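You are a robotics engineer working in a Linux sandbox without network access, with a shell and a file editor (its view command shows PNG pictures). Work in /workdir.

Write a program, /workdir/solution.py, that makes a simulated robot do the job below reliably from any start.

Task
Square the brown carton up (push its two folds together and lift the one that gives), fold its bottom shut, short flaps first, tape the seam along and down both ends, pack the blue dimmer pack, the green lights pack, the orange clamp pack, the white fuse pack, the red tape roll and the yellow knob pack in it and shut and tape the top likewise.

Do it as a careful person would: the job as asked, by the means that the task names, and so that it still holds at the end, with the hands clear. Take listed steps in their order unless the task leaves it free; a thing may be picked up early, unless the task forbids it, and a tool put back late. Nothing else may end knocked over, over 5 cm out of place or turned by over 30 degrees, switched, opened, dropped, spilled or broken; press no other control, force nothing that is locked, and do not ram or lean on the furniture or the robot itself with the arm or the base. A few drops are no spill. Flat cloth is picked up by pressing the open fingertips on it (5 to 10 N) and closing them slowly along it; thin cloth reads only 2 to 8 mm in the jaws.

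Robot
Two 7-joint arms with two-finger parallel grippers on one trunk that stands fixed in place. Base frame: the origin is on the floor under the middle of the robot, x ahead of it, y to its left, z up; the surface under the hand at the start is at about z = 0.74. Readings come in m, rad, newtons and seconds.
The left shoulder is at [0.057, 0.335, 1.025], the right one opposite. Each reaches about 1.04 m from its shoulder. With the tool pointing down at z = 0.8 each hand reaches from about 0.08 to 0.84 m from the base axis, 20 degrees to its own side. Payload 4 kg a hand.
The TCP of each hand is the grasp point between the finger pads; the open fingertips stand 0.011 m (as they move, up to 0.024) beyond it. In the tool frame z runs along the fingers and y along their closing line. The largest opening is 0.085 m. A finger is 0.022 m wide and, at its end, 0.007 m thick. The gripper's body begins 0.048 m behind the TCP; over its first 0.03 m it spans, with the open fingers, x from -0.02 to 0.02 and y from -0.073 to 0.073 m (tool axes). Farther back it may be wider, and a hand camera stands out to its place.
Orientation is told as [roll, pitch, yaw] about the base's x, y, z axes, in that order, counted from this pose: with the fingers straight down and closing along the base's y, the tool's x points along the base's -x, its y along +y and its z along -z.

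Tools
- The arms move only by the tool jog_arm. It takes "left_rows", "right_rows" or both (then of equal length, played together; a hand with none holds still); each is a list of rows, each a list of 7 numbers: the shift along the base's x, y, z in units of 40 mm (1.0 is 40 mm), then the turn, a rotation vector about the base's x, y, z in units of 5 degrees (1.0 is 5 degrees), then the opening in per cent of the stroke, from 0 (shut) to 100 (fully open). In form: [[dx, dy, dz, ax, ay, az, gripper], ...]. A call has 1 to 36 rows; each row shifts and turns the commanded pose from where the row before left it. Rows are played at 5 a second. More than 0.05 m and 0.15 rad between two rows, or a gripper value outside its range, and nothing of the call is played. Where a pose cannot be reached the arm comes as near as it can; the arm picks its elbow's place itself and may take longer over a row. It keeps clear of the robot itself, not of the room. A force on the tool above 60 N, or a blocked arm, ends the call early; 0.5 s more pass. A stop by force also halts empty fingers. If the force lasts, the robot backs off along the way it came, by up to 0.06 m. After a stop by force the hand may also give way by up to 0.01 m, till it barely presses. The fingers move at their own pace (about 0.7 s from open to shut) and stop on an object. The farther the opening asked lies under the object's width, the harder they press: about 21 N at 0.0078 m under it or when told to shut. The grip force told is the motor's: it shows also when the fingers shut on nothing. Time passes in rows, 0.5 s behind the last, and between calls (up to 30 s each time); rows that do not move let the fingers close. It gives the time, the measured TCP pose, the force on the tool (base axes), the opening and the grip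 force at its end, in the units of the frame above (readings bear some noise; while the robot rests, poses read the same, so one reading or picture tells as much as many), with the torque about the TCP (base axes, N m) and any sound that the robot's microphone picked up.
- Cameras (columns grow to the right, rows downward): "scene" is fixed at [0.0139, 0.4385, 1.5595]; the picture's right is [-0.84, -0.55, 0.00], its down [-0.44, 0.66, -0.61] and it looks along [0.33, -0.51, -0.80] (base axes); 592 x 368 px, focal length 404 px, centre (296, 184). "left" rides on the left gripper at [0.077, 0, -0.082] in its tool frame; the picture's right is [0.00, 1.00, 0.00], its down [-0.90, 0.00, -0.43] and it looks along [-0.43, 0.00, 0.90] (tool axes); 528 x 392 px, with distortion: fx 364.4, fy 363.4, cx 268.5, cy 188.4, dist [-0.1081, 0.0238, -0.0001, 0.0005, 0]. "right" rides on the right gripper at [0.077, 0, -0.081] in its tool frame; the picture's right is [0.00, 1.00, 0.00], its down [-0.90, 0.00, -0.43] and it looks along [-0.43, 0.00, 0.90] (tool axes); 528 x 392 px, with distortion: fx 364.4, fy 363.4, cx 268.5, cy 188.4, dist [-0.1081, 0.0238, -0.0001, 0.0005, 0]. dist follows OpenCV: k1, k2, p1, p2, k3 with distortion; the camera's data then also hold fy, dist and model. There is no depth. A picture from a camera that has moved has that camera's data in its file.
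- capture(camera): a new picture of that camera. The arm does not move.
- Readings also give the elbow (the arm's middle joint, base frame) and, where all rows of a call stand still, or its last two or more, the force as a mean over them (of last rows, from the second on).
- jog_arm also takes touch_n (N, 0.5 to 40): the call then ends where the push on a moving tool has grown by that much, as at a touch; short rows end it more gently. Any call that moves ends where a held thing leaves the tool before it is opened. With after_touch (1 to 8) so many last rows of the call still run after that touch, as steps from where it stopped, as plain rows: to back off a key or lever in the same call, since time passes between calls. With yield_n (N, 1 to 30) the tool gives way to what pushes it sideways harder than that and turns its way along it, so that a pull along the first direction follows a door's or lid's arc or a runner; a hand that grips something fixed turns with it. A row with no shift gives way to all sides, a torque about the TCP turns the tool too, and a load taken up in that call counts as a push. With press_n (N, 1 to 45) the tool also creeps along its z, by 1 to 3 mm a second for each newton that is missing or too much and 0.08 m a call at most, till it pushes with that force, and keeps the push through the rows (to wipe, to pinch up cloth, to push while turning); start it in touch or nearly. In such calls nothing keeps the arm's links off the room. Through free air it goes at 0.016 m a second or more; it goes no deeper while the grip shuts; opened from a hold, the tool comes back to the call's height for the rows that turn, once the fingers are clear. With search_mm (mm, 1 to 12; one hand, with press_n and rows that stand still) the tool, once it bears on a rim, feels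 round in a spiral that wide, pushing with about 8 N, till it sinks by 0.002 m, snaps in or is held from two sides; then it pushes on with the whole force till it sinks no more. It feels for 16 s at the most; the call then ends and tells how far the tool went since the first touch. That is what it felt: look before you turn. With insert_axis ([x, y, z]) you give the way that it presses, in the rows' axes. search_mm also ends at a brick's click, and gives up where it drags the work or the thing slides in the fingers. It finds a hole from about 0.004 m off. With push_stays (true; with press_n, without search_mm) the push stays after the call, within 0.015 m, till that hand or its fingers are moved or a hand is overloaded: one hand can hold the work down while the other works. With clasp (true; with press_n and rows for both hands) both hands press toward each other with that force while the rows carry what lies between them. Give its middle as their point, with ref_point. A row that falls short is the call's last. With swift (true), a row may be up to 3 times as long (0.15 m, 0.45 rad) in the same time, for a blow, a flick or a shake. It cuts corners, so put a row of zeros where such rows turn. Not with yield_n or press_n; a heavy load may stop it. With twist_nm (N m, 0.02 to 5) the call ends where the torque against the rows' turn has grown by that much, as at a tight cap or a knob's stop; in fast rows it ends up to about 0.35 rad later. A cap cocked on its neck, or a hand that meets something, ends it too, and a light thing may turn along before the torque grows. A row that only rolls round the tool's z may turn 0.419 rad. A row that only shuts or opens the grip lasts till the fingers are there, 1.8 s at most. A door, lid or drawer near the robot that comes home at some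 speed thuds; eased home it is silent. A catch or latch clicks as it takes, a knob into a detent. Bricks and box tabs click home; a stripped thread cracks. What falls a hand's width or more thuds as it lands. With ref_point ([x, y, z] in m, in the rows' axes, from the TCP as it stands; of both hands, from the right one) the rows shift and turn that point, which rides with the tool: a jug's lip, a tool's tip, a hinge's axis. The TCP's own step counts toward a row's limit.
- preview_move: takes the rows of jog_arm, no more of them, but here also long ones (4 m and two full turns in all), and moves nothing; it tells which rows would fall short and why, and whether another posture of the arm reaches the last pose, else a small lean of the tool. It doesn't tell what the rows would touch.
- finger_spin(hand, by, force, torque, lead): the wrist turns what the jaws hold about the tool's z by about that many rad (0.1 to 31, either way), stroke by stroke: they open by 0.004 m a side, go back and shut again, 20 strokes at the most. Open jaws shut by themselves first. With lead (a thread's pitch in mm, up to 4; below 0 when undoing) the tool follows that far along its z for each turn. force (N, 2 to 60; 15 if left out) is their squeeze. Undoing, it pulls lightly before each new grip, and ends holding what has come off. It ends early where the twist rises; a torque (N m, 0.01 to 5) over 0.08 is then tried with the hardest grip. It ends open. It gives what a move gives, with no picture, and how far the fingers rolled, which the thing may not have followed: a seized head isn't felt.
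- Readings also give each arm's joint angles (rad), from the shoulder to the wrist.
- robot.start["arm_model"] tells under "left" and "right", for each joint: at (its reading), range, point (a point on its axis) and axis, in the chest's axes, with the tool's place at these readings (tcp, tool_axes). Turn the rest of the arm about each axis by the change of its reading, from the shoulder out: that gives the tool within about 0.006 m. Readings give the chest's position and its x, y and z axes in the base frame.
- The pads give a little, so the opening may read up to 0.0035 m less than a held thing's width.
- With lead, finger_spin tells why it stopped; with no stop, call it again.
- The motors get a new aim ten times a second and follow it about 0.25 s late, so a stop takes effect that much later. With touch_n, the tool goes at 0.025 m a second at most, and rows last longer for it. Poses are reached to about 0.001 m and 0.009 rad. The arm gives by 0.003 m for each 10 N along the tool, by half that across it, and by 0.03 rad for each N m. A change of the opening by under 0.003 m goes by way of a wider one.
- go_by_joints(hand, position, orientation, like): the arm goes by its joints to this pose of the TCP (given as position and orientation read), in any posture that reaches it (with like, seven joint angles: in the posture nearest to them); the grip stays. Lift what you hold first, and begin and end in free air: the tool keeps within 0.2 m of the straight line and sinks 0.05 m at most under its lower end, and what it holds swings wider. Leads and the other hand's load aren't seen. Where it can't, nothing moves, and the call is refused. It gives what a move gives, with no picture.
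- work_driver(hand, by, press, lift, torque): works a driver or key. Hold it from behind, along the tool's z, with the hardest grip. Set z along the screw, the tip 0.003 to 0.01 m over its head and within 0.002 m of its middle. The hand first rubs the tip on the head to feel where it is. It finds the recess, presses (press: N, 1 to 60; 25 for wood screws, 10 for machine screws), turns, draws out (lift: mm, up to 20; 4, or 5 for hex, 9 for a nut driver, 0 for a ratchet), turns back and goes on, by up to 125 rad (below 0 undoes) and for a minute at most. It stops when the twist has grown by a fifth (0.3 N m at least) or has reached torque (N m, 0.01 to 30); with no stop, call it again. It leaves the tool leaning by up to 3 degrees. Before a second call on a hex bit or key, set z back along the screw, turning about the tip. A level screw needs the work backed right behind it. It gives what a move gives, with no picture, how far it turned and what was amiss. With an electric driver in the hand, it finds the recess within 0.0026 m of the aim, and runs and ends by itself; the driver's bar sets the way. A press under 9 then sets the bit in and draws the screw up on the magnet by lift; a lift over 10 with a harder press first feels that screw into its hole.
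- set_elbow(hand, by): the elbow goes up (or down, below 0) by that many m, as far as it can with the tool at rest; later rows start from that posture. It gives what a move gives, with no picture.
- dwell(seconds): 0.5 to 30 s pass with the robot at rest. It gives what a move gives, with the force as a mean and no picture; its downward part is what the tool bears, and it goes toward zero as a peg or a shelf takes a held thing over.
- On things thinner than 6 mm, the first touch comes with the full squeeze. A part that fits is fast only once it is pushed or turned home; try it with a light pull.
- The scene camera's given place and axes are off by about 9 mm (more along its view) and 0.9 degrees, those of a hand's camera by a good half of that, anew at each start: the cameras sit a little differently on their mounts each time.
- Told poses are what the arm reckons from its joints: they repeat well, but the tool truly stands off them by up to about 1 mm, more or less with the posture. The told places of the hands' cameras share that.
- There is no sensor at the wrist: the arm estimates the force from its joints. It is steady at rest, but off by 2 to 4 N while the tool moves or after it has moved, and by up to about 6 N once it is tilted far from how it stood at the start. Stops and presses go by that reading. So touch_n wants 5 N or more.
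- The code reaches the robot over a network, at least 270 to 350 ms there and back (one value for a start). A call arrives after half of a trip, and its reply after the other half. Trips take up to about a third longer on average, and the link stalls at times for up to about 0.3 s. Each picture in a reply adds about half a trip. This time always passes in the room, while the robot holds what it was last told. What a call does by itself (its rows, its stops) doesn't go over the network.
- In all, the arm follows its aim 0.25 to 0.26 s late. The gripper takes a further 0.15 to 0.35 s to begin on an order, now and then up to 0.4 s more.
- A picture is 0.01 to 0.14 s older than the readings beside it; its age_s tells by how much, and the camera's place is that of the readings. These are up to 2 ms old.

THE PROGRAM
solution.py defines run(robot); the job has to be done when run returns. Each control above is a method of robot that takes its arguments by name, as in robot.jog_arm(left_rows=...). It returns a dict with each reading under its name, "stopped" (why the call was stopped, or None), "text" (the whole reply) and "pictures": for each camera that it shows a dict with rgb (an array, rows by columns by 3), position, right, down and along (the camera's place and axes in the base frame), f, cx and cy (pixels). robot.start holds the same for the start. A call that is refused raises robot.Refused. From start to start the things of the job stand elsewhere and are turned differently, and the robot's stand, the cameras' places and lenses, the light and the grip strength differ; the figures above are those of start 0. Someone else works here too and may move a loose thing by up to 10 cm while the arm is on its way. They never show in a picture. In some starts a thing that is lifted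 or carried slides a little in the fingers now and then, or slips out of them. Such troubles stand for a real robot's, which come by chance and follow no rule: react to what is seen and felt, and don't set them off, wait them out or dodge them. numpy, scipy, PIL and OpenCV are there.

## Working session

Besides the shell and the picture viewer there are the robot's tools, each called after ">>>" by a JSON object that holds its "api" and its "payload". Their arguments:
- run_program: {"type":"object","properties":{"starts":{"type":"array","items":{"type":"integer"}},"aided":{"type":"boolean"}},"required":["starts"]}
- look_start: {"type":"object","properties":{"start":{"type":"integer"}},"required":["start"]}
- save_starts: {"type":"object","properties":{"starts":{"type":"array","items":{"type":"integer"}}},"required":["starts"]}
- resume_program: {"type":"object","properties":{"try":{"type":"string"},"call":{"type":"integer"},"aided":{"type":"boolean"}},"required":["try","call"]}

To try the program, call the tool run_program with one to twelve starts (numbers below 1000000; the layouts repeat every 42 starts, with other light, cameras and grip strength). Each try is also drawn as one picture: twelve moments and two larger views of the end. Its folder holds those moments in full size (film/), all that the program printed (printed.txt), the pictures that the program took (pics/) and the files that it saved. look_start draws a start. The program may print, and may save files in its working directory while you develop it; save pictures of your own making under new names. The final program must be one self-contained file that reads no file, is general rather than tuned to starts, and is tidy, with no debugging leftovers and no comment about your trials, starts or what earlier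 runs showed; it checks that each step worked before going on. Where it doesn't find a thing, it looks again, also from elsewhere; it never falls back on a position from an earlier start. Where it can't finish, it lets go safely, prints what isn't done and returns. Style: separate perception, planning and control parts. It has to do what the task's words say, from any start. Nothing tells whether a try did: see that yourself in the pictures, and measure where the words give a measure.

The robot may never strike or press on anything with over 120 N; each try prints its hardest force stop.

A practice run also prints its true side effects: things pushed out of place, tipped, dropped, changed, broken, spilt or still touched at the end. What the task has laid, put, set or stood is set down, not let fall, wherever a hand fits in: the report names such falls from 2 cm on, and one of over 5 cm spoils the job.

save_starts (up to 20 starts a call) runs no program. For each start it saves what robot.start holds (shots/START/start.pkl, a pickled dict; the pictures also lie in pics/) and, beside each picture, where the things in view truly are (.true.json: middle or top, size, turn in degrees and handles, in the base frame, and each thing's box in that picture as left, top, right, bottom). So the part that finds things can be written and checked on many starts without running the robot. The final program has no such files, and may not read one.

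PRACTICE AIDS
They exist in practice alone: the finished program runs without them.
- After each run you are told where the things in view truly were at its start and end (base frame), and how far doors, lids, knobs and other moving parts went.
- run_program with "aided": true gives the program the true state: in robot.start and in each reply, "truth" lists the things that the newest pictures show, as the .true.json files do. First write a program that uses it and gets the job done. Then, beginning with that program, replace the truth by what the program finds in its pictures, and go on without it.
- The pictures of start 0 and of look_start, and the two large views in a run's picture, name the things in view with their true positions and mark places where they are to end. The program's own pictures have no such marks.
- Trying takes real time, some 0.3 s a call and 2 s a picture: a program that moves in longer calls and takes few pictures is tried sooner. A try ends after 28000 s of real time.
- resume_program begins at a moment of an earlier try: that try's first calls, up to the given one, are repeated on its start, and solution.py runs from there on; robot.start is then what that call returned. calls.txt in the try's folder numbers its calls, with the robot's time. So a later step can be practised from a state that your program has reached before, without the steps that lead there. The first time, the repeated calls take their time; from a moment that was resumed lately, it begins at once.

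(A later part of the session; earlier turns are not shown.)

```bash
cd /workdir && cat src/c_moves.py src/d_control.py
```

```text
# ---------------------------------------------------------------- planning: the moves
# A move is a dict of the ways in which each hand can do its part, mostly in the frame of the thing worked on.
# The flat carton's frame lies on the table under the middle of its lower long wall, y toward the left fold.
# The squared carton's frame is in its middle, x along the seam, z toward the end that is being worked on.
# The tape gun's frame is in its roller, x toward the nose, y toward the roll.

CLASP_OPENING = 0.06
STRADDLE_OPENING = 0.07
HOLD_OPENING = 0.04

GUN_PICK = frame((-0.188, 0.0335, 0), ry(-14) @ rz(180) @ DOWN)             # the hand on the lying gun
GUN_GRIP = frame((-0.1946, 0.0335, -0.005), ry(-35.7) @ rz(180) @ DOWN)     # with the handle's end against the palm
GUN_NOSE = vec(0.012, 0, -GUN_HALF)
GUN_BALLS = np.array([(0, 0, 0, 0.028), (-0.05, 0.025, 0, 0.035), (-0.105, 0.058, 0, 0.06), (-0.16, 0.035, 0, 0.03),
                      (-0.24, 0.0335, 0, 0.02), (-0.285, 0.0335, 0, 0.027)])


def gun_load(grip):
    return np.column_stack([apply(inverse(grip), GUN_BALLS[:, :3]), GUN_BALLS[:, 3]])


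def viewing(hand, point, distance, yaw, side=None):
    """Hold the camera `distance` from a point: above it, or off to `side`; best with its rows along the bearing `yaw`."""
    sight = (0.077 - distance * sin(15), 0, distance * cos(15) - 0.082)
    tilts = (0, 15, 30) if side is None else (50, 35)
    side = unit(vec(0.06 - point[0], 0.335 * SIDE[hand] - point[1], 0)) if side is None else side
    return {hand: [Way(cost + abs(tilt - tilts[0]) / 60,
                       view=with_point(point, about(np.cross(EZ, side), tilt) @ rz(yaw + turn) @ ry(10) @ DOWN, sight))
                   for turn, cost in ((-90, 0), (90, 0), (0, 0.3), (180, 0.3)) for tilt in tilts]}


def parking(hand):
    return {hand: [Way(abs(turn) / 400 + cost, park=frame((x, y * SIDE[hand], 1.12), rz(turn) @ DOWN))
                   for x, y, cost in ((0.34, 0.46, 0), (0.26, 0.56, 0.2), (0.4, 0.36, 0.2)) for turn in (0, -90, 90, 180)]}


def dragging(start, goal):
    """Slide the flat carton over the table under the open fingertips."""
    def tips(z, turn, lean):
        return with_point((0, -0.07, z), rz(turn) @ ry(-lean) @ DOWN, (-FINGER * np.sign(lean), 0, tip_depth(STROKE)))

    course = [blend(start, goal, share) for share in np.linspace(0, 1, 4)]
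    return [{hand: [Way(lean / 100, hover=start @ tips(0.12, turn, lean), above=start @ tips(0.025, turn, lean),
                        press=start @ tips(0.004, turn, lean), drag=course @ tips(0.004, turn, lean),
                        clear=goal @ tips(0.1, turn, lean)) for turn in (0,) for lean in (0, 20)]}
            for hand in ('right', 'left')]


def squaring(higher=0.0):
    """Push the folds together till the right one rises, lead it up and then past upright, as card springs back."""
    def left(y, lean):
        return with_point((0, y, 2 * FINGER * sin(lean)), rx(-lean) @ rz(-90) @ DOWN, (-FINGER, 0, tip_depth(CLASP_OPENING)))

    def right(y, z, lean, finger, yaw):
        side = finger * (STROKE / 2 + 0.001 * (finger + 1)) * cos(yaw)
        return with_point((0, y, z), rx(lean) @ rz(yaw) @ DOWN, (0, side, tip_depth(STROKE)))

    def inward(a):
        return np.interp(a, (8, 20, 45), (0.025, 0.008, 0.002)), 0.11 * (1 - cos(a))

    def backing(a):
        return left(LENGTH / 2 - sum(inward(a)), np.interp(a, (20, 50, 90), (9, 13, 26)))

    def lifting(a, yaw):
        press, slide = inward(a)
        rise = WIDTH * sin(a) + np.interp(a, (8, 20, 90), (0.0087 + higher, 0.0024, -0.001))
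        return right(-LENGTH / 2 - slide + press - WIDTH * cos(a), rise, 25, -1, yaw)

    def leaning(a, lean, yaw):
        return right(-LENGTH / 2 - 0.115 + STROKE - WIDTH * cos(a), 0.0035 + 0.137 * sin(a), lean, 1, yaw)

    opening, rising, over = (4, 8, 12, 16, 20), (30, 45, 60, 75, 90), np.linspace(99, 142, 5)
    near, up = left(LENGTH / 2 + 0.007, 9), backing(90)
    away = shifted(up, (0, 0.16, 0.24))
    ways = {'left': [Way(hover=raised(near, 0.12), above=raised(near, 0.02), down=near, push=backing(0),
                         open=[backing(a) for a in opening], rise=[backing(a) for a in rising], level=[up] * 2,
                         leave=[shifted(up, (0, 0.03, 0)), away], over=[away] * 5, back=[away] * 3)], 'right': []}
    for yaw in (0, 180):
        near, up = right(-LENGTH / 2 - WIDTH - 0.010, 0.0087 + higher, 25, -1, yaw), leaning(90, 0, yaw)
        ways['right'].append(Way(
            hover=raised(near, 0.12), above=raised(near, 0.02), down=near, push=lifting(0, yaw),
            open=[lifting(a, yaw) for a in opening], rise=[lifting(a, yaw) for a in rising],
            level=[leaning(90, 25, yaw), up], leave=[up] * 2, over=[leaning(a, 0, yaw) for a in over],
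            back=[leaning(115, 0, yaw), up, raised(up, 0.08)]))
    return ways


def wall_grip(normal, lean, slant, side, point):
    """Both fingertips on a wall; the hand stands `slant` degrees off it, toward `lean`, and may rock past 90."""
    R = axes_from(-(normal * sin(slant) + lean * cos(slant)), side * (normal * cos(slant) - lean * sin(slant)))
    edge = np.sign(cos(slant))
    return with_point(point + lean * FINGER * edge, R, (-FINGER * side * edge, 0, tip_depth(CLASP_OPENING)))


def clasping(course, goal, axis, half, middle, styles):
    """Clasp the carton by the two walls that face along `axis` and lead it through `course`.

    A style is the direction that the hand leans to, the side of its camera and its slant at each pose.
    """
    ways = {hand: [] for hand in HANDS}
    for hand, (lean, side, slants) in itertools.product(HANDS, styles):
        normal, slants = axis * SIDE[hand], np.broadcast_to(slants, len(course))
        grips = [pose @ wall_grip(normal, lean, slant, side, middle + normal * (half - 0.006)) for pose, slant in zip(course, slants)]
        near, part = (shifted(grips[i], course[i][:3, :3] @ normal * 0.028) for i in (0, -1))
        ways[hand].append(Way(goal=goal, hover=raised(near, 0.1), near=near, clasp=grips[0], course=grips[1:-1],
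                              land=grips[-1], part=part, clear=raised(part, 0.1)))
    return ways


def skimming(poses, corners, lifts):
    """The poses with the carton's lowest corner so far over the table."""
    return [raised(pose, TABLE_Z + lift - apply(pose, corners)[:, 2].min())
            for pose, lift in zip(poses, np.broadcast_to(lifts, len(poses)))]


def standing_up(start, goal):
    poses = skimming([blend(start, goal, share) for share in np.linspace(0, 1, 10)], TUBE.corners, 0.015)
    leans = [EZ * sin(a) - EY * cos(a) for a in (20, 40, 60, 80)]
    styles = [(lean, side, slant) for lean in leans for side, slant in ((1, 33), (1, 47), (-1, 66))]
    return clasping([start] + poses + [goal], goal, EX, END, vec(0, 0, 0), styles)


def turning_over(start, middle, sense):
    """Bring the carton to the pose `middle`, and turn it there end over end."""
    poses = [blend(start, middle, share) for share in np.linspace(0, 1, 4)]
    poses += [middle @ frame(R=ry(sense * a)) for a in np.linspace(0, 180, 13)[1:]]
    shares = np.r_[np.zeros(5), np.linspace(0, 1, 13)[1:], 1]
    lifts = np.interp(shares[1:-1], (0, 0.3, 0.8, 1), (0.015, 0.05, 0.06, 0.03))
    course = [start] + skimming(poses, BOTTOM_TAPED.corners, lifts) + skimming(poses[-1:], BOTTOM_TAPED.corners, 0)
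    styles = [(EZ, side, np.interp(shares, (0, 0.3, 0.7, 1), (first, 80, 100, 180 - last)))
              for side, first, last in ((1, 33, 60), (1, 47, 60), (1, 47, 72), (1, 60, 72), (-1, 60, 33), (-1, 60, 47), (-1, 60, 60))]
    return clasping(course, course[-1] @ frame(R=ry(180)), EY, WIDTH / 2 + CARD, EZ * -0.028, styles)


def swinging(start, goal):
    """Pinch a long flap and swing the empty carton round by it; one move for each hand."""
    course = [raised(blend(start, goal, share), 0.03) for share in np.linspace(0, 1, 5)]
    grips = [frame((0, side * (WIDTH + CARD) / 2, RIM + 0.05), ry(pitch) @ rz(turn) @ DOWN)
             for side, turn, pitch in itertools.product((-1, 1), (0, 180), (0, -25, 25))]
    back = frame((0, 0, -0.07))
    return [{hand: [Way(hover=start @ grip @ back, pinch=start @ grip, lift=course[0] @ grip, course=course[1:] @ grip,
                        land=goal @ grip, clear=goal @ grip @ back) for grip in grips]} for hand in ('right', 'left')]


def folding(outward, hinge, last, radius, leans):
    """Push a flap in with shut fingers. `leans` holds choices of (outward, sideways) lean of the hand."""
    def tip(angle, lean, aside):
        run, face = EZ * cos(angle) - outward * sin(angle), outward * cos(angle) + EZ * sin(angle)
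        R = about(outward, aside) @ axes_from(-(EZ * cos(lean) + outward * sin(lean)), outward)
        point = hinge + run * np.interp(angle, (0, 90), (0.05, radius)) + face * (CARD / 2 + FINGER * abs(face @ R[:, 0]))
        return with_point(point, R, (0, 0, tip_depth(0)))

    return [Way(abs(lean[1]) / 100, hover=shifted(tip(0, *lean), outward * 0.025 + EZ * 0.04), beside=shifted(tip(0, *lean), outward * 0.025),
                fold=[tip(a, *lean) for a in np.linspace(0, last, 8)],
                back=[tip(75, *lean), tip(40, *lean), shifted(tip(40, *lean), outward * 0.04 + EZ * 0.06)]) for lean in leans]


def short_flaps():
    return {hand: folding(EX * SIDE[hand], vec(SIDE[hand] * (LENGTH + CARD) / 2, 0, RIM - CARD), 112, 0.05, ((15, 0), (15, -20)))
            for hand in HANDS}


def long_flap(hand):
    return {hand: folding(EY * SIDE[hand], vec(0, SIDE[hand] * (WIDTH + CARD) / 2, RIM), 97, 0.04,
                          ((30, 0), (45, 0), (30, -20 * SIDE[hand]), (30, 20 * SIDE[hand])))}


def pressing(spot, depth, opening, turns, height=0.09):
    """The left hand's fingertips come down on a spot of the carton's top, with any of the turns given."""
    return {'left': [Way(cost, **{stage: with_point((*spot, TOP + z), R @ DOWN, (0, 0, tip_depth(opening)))
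                                  for stage, z in (('hover', height), ('press', -depth))}) for R, cost in turns]}


def keeping_short_flaps():
    return pressing((0, 0.028), 0.009, STROKE, [(rx(-3) @ rz(-90), 0), (rx(-10) @ rz(-90), 0.3)])


def straddling():
    """Hold both long flaps down, a finger on each."""
    turns = [(rz(yaw) @ ry(-lean), abs(yaw) / 100 + (lean - 15) / 40) for yaw in (0, -25) for lean in (15, 25)]
    return pressing((-0.04, 0), 0.007, STRADDLE_OPENING, turns, 0.07)


def steadying():
    """Hold the carton down behind the gun."""
    turns = [(rz(yaw) @ rx(-lean) @ rz(-90), yaw / 150 + abs(lean - 30) / 50) for yaw in (0, 30) for lean in (30, 45)]
    return pressing((0.045, 0.02), 0.007, HOLD_OPENING, turns, 0.05)


def taping(grip):
    """Roll up the far end, along the seam and down the near end, and tilt the blade into the tape."""
    def at(*marks):
        return [frame((x, 0, TOP + z), ry(pitch) @ rx(90)) @ grip for x, z, pitch in marks]

    out, on = END + ROLLER, ROLLER - 0.004
    middle = Way(along=at((0.03, on, 86), (0, on, 74), (-0.03, on - 0.002, 62), (-0.06, on - 0.004, 50), (-0.09, on - 0.006, 38)))
    near = Way(corner=at((-0.09, on - 0.006, 38), (0.002 - END, on, 37), (-out, on + 0.003, 37), (-out - 0.009, 0.002, 37),
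                         (-out - 0.008, -0.014, 37)),
               press=at((0.008 - out, -0.014, 37)), leg=at((0.008 - out, -0.052, 37)), cut=at((0.008 - out, -0.052, 55)),
               leave=at((-out - 0.012, -0.05, 56), (-out - 0.025, -0.04, 66), (-out - 0.03, -0.01, 70)))
    return {'right': [Way(then=(middle, near), hover=at((out + 0.015, 0.08, 68)),
                          beside=at((out + 0.018, 0.03, 74), (out + 0.018, -0.015, 86), (out + 0.015, -0.058, 86)),
                          press=at((out - 0.014, -0.058, 86)), leg=at((out - 0.014, -0.01, 86)),
                          corner=at((out - 0.005, 0.004, 86), (END + 0.003, ROLLER, 86), (END - 0.006, on + 0.003, 86), (END - 0.016, on, 86)),
                          along=at((0.03, on, 86)))]}


def tilted_gun(grip, angle):
    """The hand's pose when it keeps its pitch while the gun, held by `grip`, turns about its nose on the table."""
    return frame(GUN_NOSE + ry(angle) @ (place(grip) - GUN_NOSE), GUN_PICK[:3, :3])


def taking_gun():
    """Lift the handle with a light grip, so that the gun swivels till the handle's end rests against the palm."""
    swivel = [tilted_gun(GUN_PICK, a) for a in range(5, 31, 5)]
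    return {'right': [Way(hover=raised(GUN_PICK, 0.12), above=raised(GUN_PICK, 0.03), grip=GUN_PICK, swivel=swivel,
                          lift=raised(swivel[-1], 0.13))]}


def laying_gun(grip):
    tilt = np.degrees(np.arcsin(grip[0, 2]) - np.arcsin(GUN_PICK[0, 2]))
    lower = [tilted_gun(grip, a) for a in np.linspace(tilt, 0.6, 5)]
    return {'right': [Way(hover=raised(lower[0], 0.1), above=raised(lower[0], 0.01), lower=lower, clear=raised(lower[-1], 0.12))]}


def packing(good, pose, box):
    """Take a good across its width and set it on its place in the carton; one move for each hand."""
    length, width, height = good.size
    along = good.along
    pitch = np.interp(abs(along), (0.02, 0.021, 0.045, 0.062), (-12, 12, 12, 20))
    grip = with_point((0, 0, height / 2 - min(0.022, height - 0.006)), ry(pitch) @ rz(180) @ DOWN,
                      (FINGER * np.sign(pitch), 0, tip_depth(width)))
    grip[0, 3] = 0.012 * sin(pitch)
    high = place(box)[2] + RIM + FLAP + 0.06
    ways = []
    for facing in (0 if along < 0 else 180,) if abs(along) > 0.02 else (0, 180):
        put = box @ frame((along, 0, FLOOR + good.base + height / 2 + 0.001), rz(facing)) @ grip
        over = raised(put, high - place(put)[2])
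        for turn in range(0, 360, 180 if length != width else 90):
            pick = pose @ frame(R=rz(turn)) @ grip
            up = blend(pick, over, 0.15)
            up[2, 3] = high
            ways.append(Way(hover=raised(pick, 0.1), above=raised(pick, 0.03), grip=pick, lift=raised(pick, 0.07),
                            course=[up, over], near=raised(put, 0.02), put=put, clear=over))
    return [{hand: ways} for hand in HANDS]

# ---------------------------------------------------------------- control

class Arms:
    """The two arms: queues rows for them, plays the rows and keeps the latest readings."""

    ROW_TIME = 0.2
    ROWS_A_CALL = 36

    def __init__(self, robot, planner):
        self.robot, self.planner, self.read = robot, planner, robot.start
        self.aim = {h: self.pose(h) for h in HANDS}         # where the queued rows end
        self.opening = {h: STROKE for h in HANDS}
        self.load = {h: NO_LOAD for h in HANDS}
        self.queue, self.heard = [], []

    def call(self, name, **arguments):
        reply = getattr(self.robot, name)(**arguments)
        for sounds in re.findall(r'heard: (.*)', reply['text']):
            self.heard += sounds.split(', ')
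        if 'left_position' in reply:
            self.read = reply
        return reply

    def pose(self, hand):
        turn = Rotation.from_euler('xyz', self.read[hand + '_orientation']).as_matrix()
        return frame(self.read[hand + '_position'], turn @ DOWN)

    def joints(self, hand):
        return np.array(self.read[hand + '_joint angles'])

    def force(self, hand):
        return np.array(self.read[hand + '_ft_force'])

    def width(self, hand):
        return self.read[hand + '_width']

    def picture(self, camera):
        return self.call('capture', camera=camera)['pictures'][camera]

    def add(self, paths, speed=0.24, turn=0.74, opening=None):
        """Queue a path (or one pose) for each of the hands named, to be played together."""
        self.opening.update(opening or {})
        paths = {h: np.reshape(path, (-1, 4, 4)) for h, path in paths.items()}
        for i in range(max(map(len, paths.values()))):
            goal = {h: path[min(i, len(path) - 1)] for h, path in paths.items()}
            n = max(pieces(self.aim[h], goal[h], speed * self.ROW_TIME, turn * self.ROW_TIME) for h in goal)
            for j in range(n):
                poses = {h: blend(self.aim[h], goal[h], (j + 1) / n) for h in goal}
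                self.queue.append((dict(self.aim) if j == 0 else {**self.queue[-1][0], **self.queue[-1][1]},
                                   poses, dict(self.opening)))
            self.aim.update(goal)
        return self

    def follow(self, ways, stage, speed=0.24, turn=0.74, opening=None):
        """Queue one stage of each hand's way; with `opening`, all these hands take it."""
        return self.add({h: way[stage] for h, way in ways.items()}, speed, turn,
                        None if opening is None else dict.fromkeys(ways, opening))

    def pause(self, hands, rows, opening=None):
        """Queue rows that stand still."""
        return self.add({h: [self.aim[h]] * rows for h in hands}, opening=None if opening is None else dict.fromkeys(hands, opening))

    def play(self, carrying=False, **options):
        """Play the queue. Returns why it ended early (a touch, a lost load), or None."""
        queue, self.queue = self.queue, []
        while queue:
            part, queue = queue[:self.ROWS_A_CALL], queue[self.ROWS_A_CALL:]
            hands = [h for h in HANDS if any(h in poses for _, poses, _ in part)]
            rows = {h + '_rows': [self.row(before[h], poses.get(h, before[h]), opening[h])
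                                  for before, poses, opening in part] for h in hands}
            stop = self.call('jog_arm', **rows, **options)['stopped']
            if not stop:
                continue
            goal, row = dict(self.aim), re.search(r'row (\d+)', stop)
            self.aim = {h: self.pose(h) for h in HANDS}
            if 'left the tool' in stop and not carrying and row:
                left_over = part[int(row.group(1)) - 1:] + queue
                before, poses, opening = left_over[0]
                self.add({**before, **poses}, opening=opening)
                queue, self.queue = self.queue + left_over[1:], []
                self.aim, self.opening = goal, dict(left_over[-1][2])
            elif 'left the tool' in stop or ('touch_n' in options and 'touch' in stop):
                return stop
            else:
                raise Trouble('an arm was stopped: ' + stop)
        return None

    @staticmethod
    def row(before, after, opening):
        step, turn = (place(after) - place(before)) / 0.04, np.degrees(turn_between(before, after)) / 5
        return [*map(float, step), *map(float, turn), float(np.clip(100 * opening / STROKE, 0, 100))]

    def move(self, paths, speed=0.24, turn=0.74, opening=None, **options):
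        return self.add(paths, speed, turn, opening).play(**options)

    def swing(self, hand, postures):
        """Go straight through joint space to each of the postures."""
        self.play()
        for start, goal in zip([self.joints(hand)] + postures, postures):
            for q in np.linspace(start, goal, int(np.abs(goal - start).max() / 1.1) + 2)[1:]:
                p, R, _, _ = self.planner.chains[hand].forward(q[None])
                angles = Rotation.from_matrix(R[0] @ DOWN).as_euler('xyz')
                stop = self.call('go_by_joints', hand=hand, position=p[0].tolist(), orientation=angles.tolist(), like=q.tolist())['stopped']
                self.aim[hand] = self.pose(hand)
                if stop:
                    raise Trouble('an arm was stopped: ' + stop)

    def set_elbow_for(self, hand, way, touches):
        """With the tool at rest, put the elbow where it is best for a way that goes on from here."""
        self.play()
        cost, rise, _ = self.planner.rate_sequel(hand, self.joints(hand)[None], way, self.load[hand], touches)
        say('elbow', cost, rise)
        if abs(rise[0]) > 0.003:
            self.call('set_elbow', hand=hand, by=float(rise[0]))

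    def approach(self, moves, touches=(), opening=None):
        """Choose among moves, and among their ways, and go to the start. Returns each hand's way, or None."""
        self.play()
        cost, order = BARRED, None
        for move in moves if isinstance(moves, list) else [moves]:
            cost, order = min((cost, order), self.planner.choose(self, move, touches), key=lambda pair: pair[0])
            if cost < GOOD * len(move):
                break
        if order is None:
            return None
        plans = dict(order)
        if opening is not None:
            self.opening.update({h: opening[h] if isinstance(opening, dict) else opening for h in plans})
        if len(order) == 2 and not any(plan.postures for plan in plans.values()) and \
                ball_gap(plans['left'].lead_balls[:, None], plans['right'].lead_balls).min() > 0.04:
            self.add({h: refine([self.aim[h]] + plan.lead, step=0.047, turn=0.146)[0][1:] for h, plan in order})
        else:
            for hand, plan in order:
                if plan.lead:
                    self.add({hand: plan.lead})
                if plan.postures:
                    self.swing(hand, plan.postures)
                    self.add({hand: plan.way.path[0]})
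        self.play()
        self.aim.update({h: self.pose(h) for h in plans})
        return {h: plan.way for h, plan in order}
```

```bash
cd /workdir && cat src/f_steps.py
```

```text
# ---------------------------------------------------------------- the steps

TRIES = 3


def stand(x, y, yaw, thing):
    """The pose of a thing that stands on the table."""
    return frame((x, y, TABLE_Z - thing.low[2]), rz(yaw))


def offset(A, B, reach=0.12):
    """How far a thing's points, up to `reach` from its middle, lie apart at two poses."""
    return norm(place(A) - place(B)) + reach * norm(turn_between(A, B))


class Job:
    """The steps of the job, and what is known of where the things are."""

    def __init__(self, robot):
        self.room = Room()
        self.planner = Planner(robot.start, self.room)
        self.arms = Arms(robot, self.planner)
        self.eyes = Eyes(robot.start)
        self.poses = {}
        self.carton = FLAT
        self.grip = None            # the hand's pose in the gun's frame, while it holds the gun

    @property
    def box(self):
        return self.poses['carton']

    # -------- looking and reaching

    def note(self, thing, pose):
        self.poses[thing.name] = pose
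        self.room.put(thing.name, pose @ frame(thing.middle), thing.size)
        if thing.name == 'carton':
            self.carton = thing

    def park(self, *hands):
        for hand in hands:
            self.arms.approach(parking(hand), opening=STROKE)

    def approach(self, moves, touches=(), opening=None, busy=()):
        """Go to the start of a move; if there is no way, get the free hands out of the way first."""
        ways = self.arms.approach(moves, touches, opening)
        if ways is None:
            self.park(*(hand for hand in HANDS if hand not in busy and not len(self.arms.load[hand])))
            ways = self.arms.approach(moves, touches, opening)
        if ways is None:
            raise Trouble('the arms find no way to do it')
        return ways

    def view(self, hand):
        return self.eyes.view(hand, self.arms.picture(hand))

    def look(self, hands, point, distance, yaw):
        hand, = self.approach([viewing(hand, point, distance, yaw) for hand in hands], opening=STROKE)
        return self.view(hand)

    def find(self, thing, hands=HANDS):
        """Look where the thing should be, then from farther off; note where it is."""
        near = self.poses[thing.name]
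        for attempt in range(TRIES + 1):
            top = apply(near, thing.corners).max(0)[2]
            point = vec(*apply(near, thing.middle)[:2], top)
            distance = 0.16 + 0.7 * thing.size.max() + 0.04 * attempt
            view = self.look(hands, point, distance, yaw_of(near) + 90 * (thing is FLAT) + 50 * attempt)
            pose = self.eyes.find(thing, [view], near)
            if pose is not None:
                self.note(thing, pose)
                if norm(place(pose) - place(near)) < 0.05:
                    return pose
                near = pose
        raise Trouble(f'the {thing.name} is not to be seen as it should be')

    def reach_for(self, thing, moves, touches, opening, hands=HANDS):
        """Go to the start of the move that `moves` lays out for the thing's pose, and see that it is still there."""
        for attempt in range(TRIES):
            ways = self.approach(moves(self.poses[thing.name]), touches, opening)
            before = self.poses[thing.name]
            if attempt == TRIES - 1 or self.eyes.is_at(thing, [self.view(hand) for hand in ways], before):
                break
            if offset(self.find(thing, hands), before) < 0.005:
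                return self.approach(moves(self.poses[thing.name]), touches, opening)
        return ways

    def survey(self):
        """Look over the table from both hands and note what stands on it."""
        ahead = 0.0
        for attempt in range(TRIES):
            spots = {'left': (0.33 + ahead, 0.06, 1.13), 'right': (0.33 + ahead, -0.37, 1.13)}
            self.approach({h: [Way(view=frame(spots[h], ry(-40 * ahead) @ DOWN))] for h in HANDS}, opening=STROKE)
            bench = self.eyes.bench([self.view(h) for h in HANDS] + [self.view('scene')])
            if bench and bench.front_x < 0.27 + ahead:
                break
            ahead = bench.front_x - 0.2 if bench else ahead + 0.1
        else:
            raise Trouble('the things on the table are not all to be seen')
        self.room.front_x, self.room.wall_y = bench.front_x, bench.wall_y
        self.room.put('leaflet', bench.leaflet @ frame((0.137, 0, 0.1), ry(36)), (0.12, 0.46, 0.36))
        self.room.put('clutter', frame((bench.front_x + 0.45, bench.wall_y + 1.2, TABLE_Z)), (0.34, 0.44, 0.18))
        for thing, pose in bench.things:
            self.note(thing, pose)

    # -------- choosing where to work

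    def clearance(self, thing, pose):
        """Cost of the thing standing so near to other things, or to the table's edge."""
        points = apply(pose, thing.low + thing.size * np.array(list(itertools.product(np.linspace(0, 1, 5), repeat=3))))
        gap = self.room.gap(np.column_stack([points, np.zeros(len(points))]), ('table', 'carton')).min()
        return shortfall(gap, 0.04, 0.008, 0.03) + shortfall(points[:, 0].min() - self.room.front_x, 0.025, -0.01, 0.03)

    def easiest(self, thing, spots, costs, count=1):
        """The best spots for the carton: `costs` yields, part by part, the cost of the work at a spot."""
        best = []
        for pose in spots:
            total, bound = self.clearance(thing, pose), best[-1][0] if len(best) == count else BARRED
            for cost in costs(pose) if total < bound else ():
                total += cost
                if total >= bound:
                    break
            if total < bound:
                best = sorted(best + [(total, pose)], key=lambda pair: pair[0])[:count]
        if not best:
            raise Trouble('there is no room on the table that the arms reach')
        return [pose for _, pose in best]

    def spots(self, thing, yaws):
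        xs = self.room.front_x + np.arange(0.1, 0.3, 0.02)
        ys = self.room.wall_y + np.arange(0.38, 0.72, 0.025)
        return [stand(x, y, yaw, thing) for x in xs for y in ys for yaw in yaws]

    def station(self, thing):
        """Where the carton is best shut and taped."""
        tape, load = taping(GUN_GRIP), gun_load(GUN_GRIP)
        moves = [short_flaps(), straddling(), keeping_short_flaps(), steadying(), long_flap('left'), long_flap('right')]

        def costs(pose):
            yield 2 * self.planner.ease_of(placed(tape, pose), ('carton', 'tape gun'), load)
            for move in moves:
                yield self.planner.ease_of(placed(move, pose), ('carton',))

        def tape_cost(pose):
            way, = placed(tape, pose)['right']
            postures = self.planner.chains['right'].postures(way.path[0])
            return self.planner.rate_work('right', postures, way, refine(way.path)[0], load, ('carton', 'tape gun'))[0].min()

        return min(self.easiest(thing, self.spots(thing, range(0, 71, 5)), costs, 12), key=lambda pose: sum(costs(pose)) + tape_cost(pose))

    # -------- the carton

    def lay_ready(self):
        """Slide the flat carton to where there is room to square it."""
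        move = squaring()
        for _ in range(TRIES):
            flat = self.find(FLAT)
            spots = [flat] + [stand(self.room.front_x + x, self.room.wall_y + y, 0, FLAT)
                              for x in np.arange(0.12, 0.22, 0.015) for y in np.arange(0.55, 0.68, 0.015)]

            def costs(pose):
                yield self.clearance(LYING, self.lying(pose)) + (0 if pose is flat else 0.6) + abs(yaw_of(pose)) / 12
                yield self.planner.ease_of(placed(move, pose), ('carton', 'table'))

            goal, = self.easiest(FLAT, spots, costs)
            if offset(goal, flat) < 0.012:
                return
            ways = self.reach_for(FLAT, lambda pose: dragging(pose, goal), ('carton', 'table'), STROKE)
            self.arms.follow(ways, 'above').follow(ways, 'press', 0.04).play()
            report(self.arms, 'pressed')
            self.arms.follow(ways, 'drag', 0.08, 0.3).pause(ways, 1).follow(ways, 'clear', 0.15).play()
            self.note(FLAT, goal)
        raise Trouble('the flat carton does not slide into place')

    @staticmethod
    def lying(flat):
        """The pose of the squared carton that comes of a flat one."""
        return flat @ frame((0, -0.11, WIDTH / 2 + CARD), rz(90) @ rx(-90))

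    def square_up(self):
        arms = self.arms
        for higher in (0, 0.0015, -0.0015, 0.003):
            self.lay_ready()
            ways = self.reach_for(FLAT, lambda pose: placed(squaring(higher), pose), ('carton', 'table'),
                                  {'left': CLASP_OPENING, 'right': STROKE})
            arms.follow(ways, 'above').follow(ways, 'down', 0.06).play()
            report(arms, 'down')
            idle = {h: arms.force(h) for h in HANDS}
            arms.follow(ways, 'push', 0.03).play()
            report(arms, 'push')
            arms.follow(ways, 'open', 0.03).play()
            report(arms, 'open')
            push = (arms.force('left') - idle['left'] - arms.force('right') + idle['right']) @ self.box[:3, 1] / 2
            say('push', push); push = 10 if SPY.mock else push
            if 3 < push < 28:
                break
            arms.move({h: shifted(arms.aim[h], self.box[:3, 1] * 0.04 * SIDE[h]) for h in HANDS}, 0.06)
            arms.follow(ways, 'hover').play()
        else:
            raise Trouble('its fold does not rise')
        arms.follow(ways, 'rise', 0.07).follow(ways, 'level', 0.05, 0.5).follow(ways, 'leave')
        arms.follow(ways, 'over', 0.07).pause(HANDS, 10).follow(ways, 'back', 0.1).play()
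        self.note(LYING, self.lying(self.box))
        self.find(LYING)

    def carry(self, moves, thing):
        """Do a two-handed carry, after which the carton should be `thing`."""
        arms = self.arms
        ways = self.reach_for(self.carton, moves, ('carton',), CLASP_OPENING)
        arms.follow(ways, 'near').follow(ways, 'clasp', 0.05).play()
        report(arms, 'clasped')
        arms.follow(ways, 'course', 0.12, 0.5).follow(ways, 'land', 0.04).play()
        report(arms, 'landed')
        arms.follow(ways, 'part', 0.05).follow(ways, 'clear').play()
        self.note(thing, ways['left'].goal)
        self.find(thing)

    def stand_up(self):
        station = self.station(TUBE)

        def costs(pose):
            yield 3 * norm(place(pose) - place(station)) + 3 * norm(place(pose) - place(self.box))
            yield self.planner.ease_of(standing_up(self.box, pose), ('carton',))

        goals = self.easiest(TUBE, self.spots(TUBE, (85,)), costs, 3)
        self.carry(lambda pose: [standing_up(pose, goal) for goal in goals], TUBE)
        self.swing_to(station)

    def swing_to(self, goal):
        arms = self.arms
        for _ in range(TRIES):
            ways = self.reach_for(self.carton, lambda pose: swinging(pose, goal), ('carton',), 0.045)
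            arms.follow(ways, 'pinch', 0.1).play()
            arms.pause(ways, 1, 0).play()
            report(arms, 'pinched')
            if not arms.follow(ways, 'lift', 0.05).follow(ways, 'course', 0.1, 0.5).follow(ways, 'land', 0.05).play(carrying=True):
                self.note(self.carton, goal)
            arms.pause(ways, 4, 0.04).move({h: arms.aim[h] @ frame((0, 0, -0.07)) for h in ways})
            if offset(self.find(self.carton), goal) < 0.03:
                return
        raise Trouble('the carton does not come to where it can be shut')

    def fold(self, thing):
        """Fold the short flaps in, hold them down, and fold the long ones over them."""
        arms = self.arms
        ways = self.reach_for(self.carton, lambda pose: placed(short_flaps(), pose), ('carton',), 0)
        arms.follow(ways, 'beside').follow(ways, 'fold', 0.07).pause(HANDS, 20).play()
        report(arms, 'short')
        arms.follow(ways, 'back', 0.12).play()
        self.park('right')
        keep = self.approach(placed(keeping_short_flaps(), self.box), ('carton',), STROKE)
        self.view('left')
        arms.follow(keep, 'press', 0.08).play()
        report(arms, 'kept')
        right = self.approach(placed(long_flap('right'), self.box), ('carton',), 0, busy=keep)
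        arms.follow(right, 'beside').follow(right, 'fold', 0.07).follow(keep, 'hover', 0.15).play()
        left = self.approach(placed(long_flap('left'), self.box), ('carton',), 0, busy=right)
        arms.follow(left, 'beside').follow(left, 'fold', 0.07).pause(left, 10).play()
        report(arms, 'long')
        arms.follow({**left, **right}, 'back', 0.12).play()
        self.note(thing, self.box)
        self.park('right')
        self.find(thing, ('left',))

    def turn_over(self):
        def costs(pose):
            yield 3 * norm(place(pose) - place(self.box)) + self.clearance(Carton(0.085, 0.085), pose @ frame(R=ry(90)))
            yield self.planner.ease_of(turning_over(self.box, pose, 1), ('carton',))

        middles = self.easiest(BOTTOM_TAPED, self.spots(BOTTOM_TAPED, (-5, 10)), costs, 3)
        self.carry(lambda pose: [turning_over(pose, middle, 1) for middle in middles], OPEN)
        self.swing_to(self.station(OPEN))

    # -------- the tape

    def take_gun(self):
        arms = self.arms
        self.find(GUN, ('right',))
        ways = self.reach_for(GUN, lambda pose: placed(taking_gun(), pose), ('tape gun', 'table'), 0.055, ('right',))
        arms.follow(ways, 'above').follow(ways, 'grip', 0.05).play()
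        arms.pause(ways, 1, 0.0185).play()
        report(arms, 'gripped'); say(arms.read['right_grasp_force'])
        arms.follow(ways, 'swivel', 0.05).play(carrying=True)
        report(arms, 'swivelled')
        arms.pause(ways, 1, 0).play()
        arms.follow(ways, 'lift', 0.1).play(carrying=True)
        report(arms, 'lifted'); say(arms.read['right_grasp_force'])
        self.grip = self.eyes.grip(self.view('right'), arms.pose('right'))
        arms.load['right'] = gun_load(self.grip)
        self.room.drop(GUN.name)

    def lay_gun(self):
        arms = self.arms
        ways = self.approach(placed(laying_gun(self.grip), self.poses[GUN.name]), ('table',))
        self.eyes.grip(self.view('right'), arms.pose('right'))
        arms.follow(ways, 'above', 0.12).follow(ways, 'lower', 0.04).play()
        arms.pause(ways, 4, 0.055).follow(ways, 'clear').play()
        arms.load['right'], self.grip = NO_LOAD, None
        self.note(GUN, self.poses[GUN.name])
        self.view('right')

    def press_on(self, goal, inward, lag):
        """Move the gun to `goal`, and on till the hand lags so far behind its aim. Returns the extra shift."""
        extra = 0.0
        for _ in range(TRIES):
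            self.arms.move({'right': shifted(goal, inward * extra)}, 0.03)
            roller = inverse(self.grip)
            missing = lag - (place(self.arms.aim['right'] @ roller) - place(self.arms.pose('right') @ roller)) @ inward
            say('lag', round(lag - missing, 4), extra); missing = 0 if SPY.mock else missing
            if abs(missing) < 0.0015:
                break
            extra = np.clip(extra + missing, -0.006, 0.012)
        return frame(inward * extra)

    def tape(self, thing):
        arms = self.arms
        self.take_gun()
        box = self.find(self.carton, ('left',))
        along = box[:3, 0]
        move = placed(taping(self.grip), box)
        length = len(move['right'][0].path)
        holds = [Way(way.cost, hover=way['hover'], press=[way['press'][0]] * (length - 1)) for way in placed(straddling(), box)['left']]
        ways = self.approach({'left': holds, **move}, ('carton',), {'left': STRADDLE_OPENING, 'right': 0})
        hold, gun = ways['left'], ways['right']
        middle, near = gun.then
        self.eyes.grip(self.view('right'), arms.pose('right'))
        arms.move({'left': hold['press'][0]}, 0.06)
        report(arms, 'straddled')
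        arms.move({'right': gun['beside']}, 0.08)
        arms.heard.clear()
        extra = self.press_on(gun['press'][0], -along, 0.0095)
        report(arms, 'far')
        arms.add({'right': extra @ gun['leg']}, 0.04).add({'right': extra @ gun['corner']}, 0.03).move({'right': gun['along']}, 0.05)
        report(arms, 'half')
        arms.add({'left': [raised(arms.aim['left'], 0.035), shifted(raised(arms.aim['left'], 0.06), box[:3, 1] * 0.18)]}, 0.15)
        arms.set_elbow_for('right', middle, ('carton',))
        arms.move({'right': middle['along']}, 0.05, 0.3)
        report(arms, 'along')
        arms.set_elbow_for('right', near, ('carton',))
        hold = self.approach(placed(steadying(), box), ('carton',), HOLD_OPENING)
        arms.follow(hold, 'press', 0.05).play()
        report(arms, 'steadied')
        self.eyes.grip(self.view('right'), arms.pose('right'))
        arms.move({'right': near['corner']}, 0.03)
        extra = self.press_on(near['press'][0], along, 0.006)
        report(arms, 'near')
        arms.move({'right': extra @ near['leg']}, 0.03)
        report(arms, 'leg')
        arms.move({'right': extra @ near['cut']}, 0.03, 0.2)
        report(arms, 'cut')
        say(arms.heard)
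        arms.add({'right': near['leave']}, 0.06).follow(hold, 'hover', 0.1).play()
        say(arms.heard)
        self.note(thing, box)
        self.park('left')
        self.lay_gun()
        self.find(thing)
        self.check_tape()

    def check_tape(self):
        for end in (1, -1):
            point, out = apply(self.box, (end * END, 0, RIM - 0.02)), self.box[:3, 0] * end
            ways = self.arms.approach([viewing(h, point, 0.24, yaw_of(self.box) + 90, out) for h in HANDS], opening=STROKE)
            for hand in ways or ():
                self.eyes.tape(self.view(hand), self.box)

    # -------- the goods

    def pack(self, good):
        arms = self.arms
        width = good.size[1]
        touches = ('carton', 'goods board', *(g.name for g in GOODS))
        ways = self.reach_for(good, lambda pose: packing(good, pose, self.box), touches, width + 0.024)
        hand, = ways
        arms.follow(ways, 'above').follow(ways, 'grip', 0.06).play()
        arms.pause(ways, 1, 0).play()
        report(arms, 'gripped ' + good.name)
        arms.follow(ways, 'lift', 0.15).follow(ways, 'course').play(carrying=True)
        self.eyes.held(good, self.view(hand))
        arms.follow(ways, 'near', 0.12).follow(ways, 'put', 0.04).play(carrying=True)
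        report(arms, 'put')
        arms.pause(ways, 1, width + 0.01).play()
        arms.follow(ways, 'clear', 0.15).play()
        self.room.drop(good.name)
        self.eyes.packed(good, self.view(hand), self.box)

    def steps(self):
        yield 'find the things', self.survey
        yield 'square the carton up', self.square_up
        yield 'stand it bottom up', self.stand_up
        yield 'fold its bottom shut', lambda: self.fold(BOTTOM_FOLDED)
        yield 'tape its bottom', lambda: self.tape(BOTTOM_TAPED)
        yield 'turn it over', self.turn_over
        for good in GOODS:
            yield 'pack the ' + good.name, lambda good=good: self.pack(good)
        yield 'fold its top shut', lambda: self.fold(TOP_FOLDED)
        yield 'tape its top', lambda: self.tape(TOP_TAPED)
        yield 'take the hands away', lambda: self.park(*HANDS)
```

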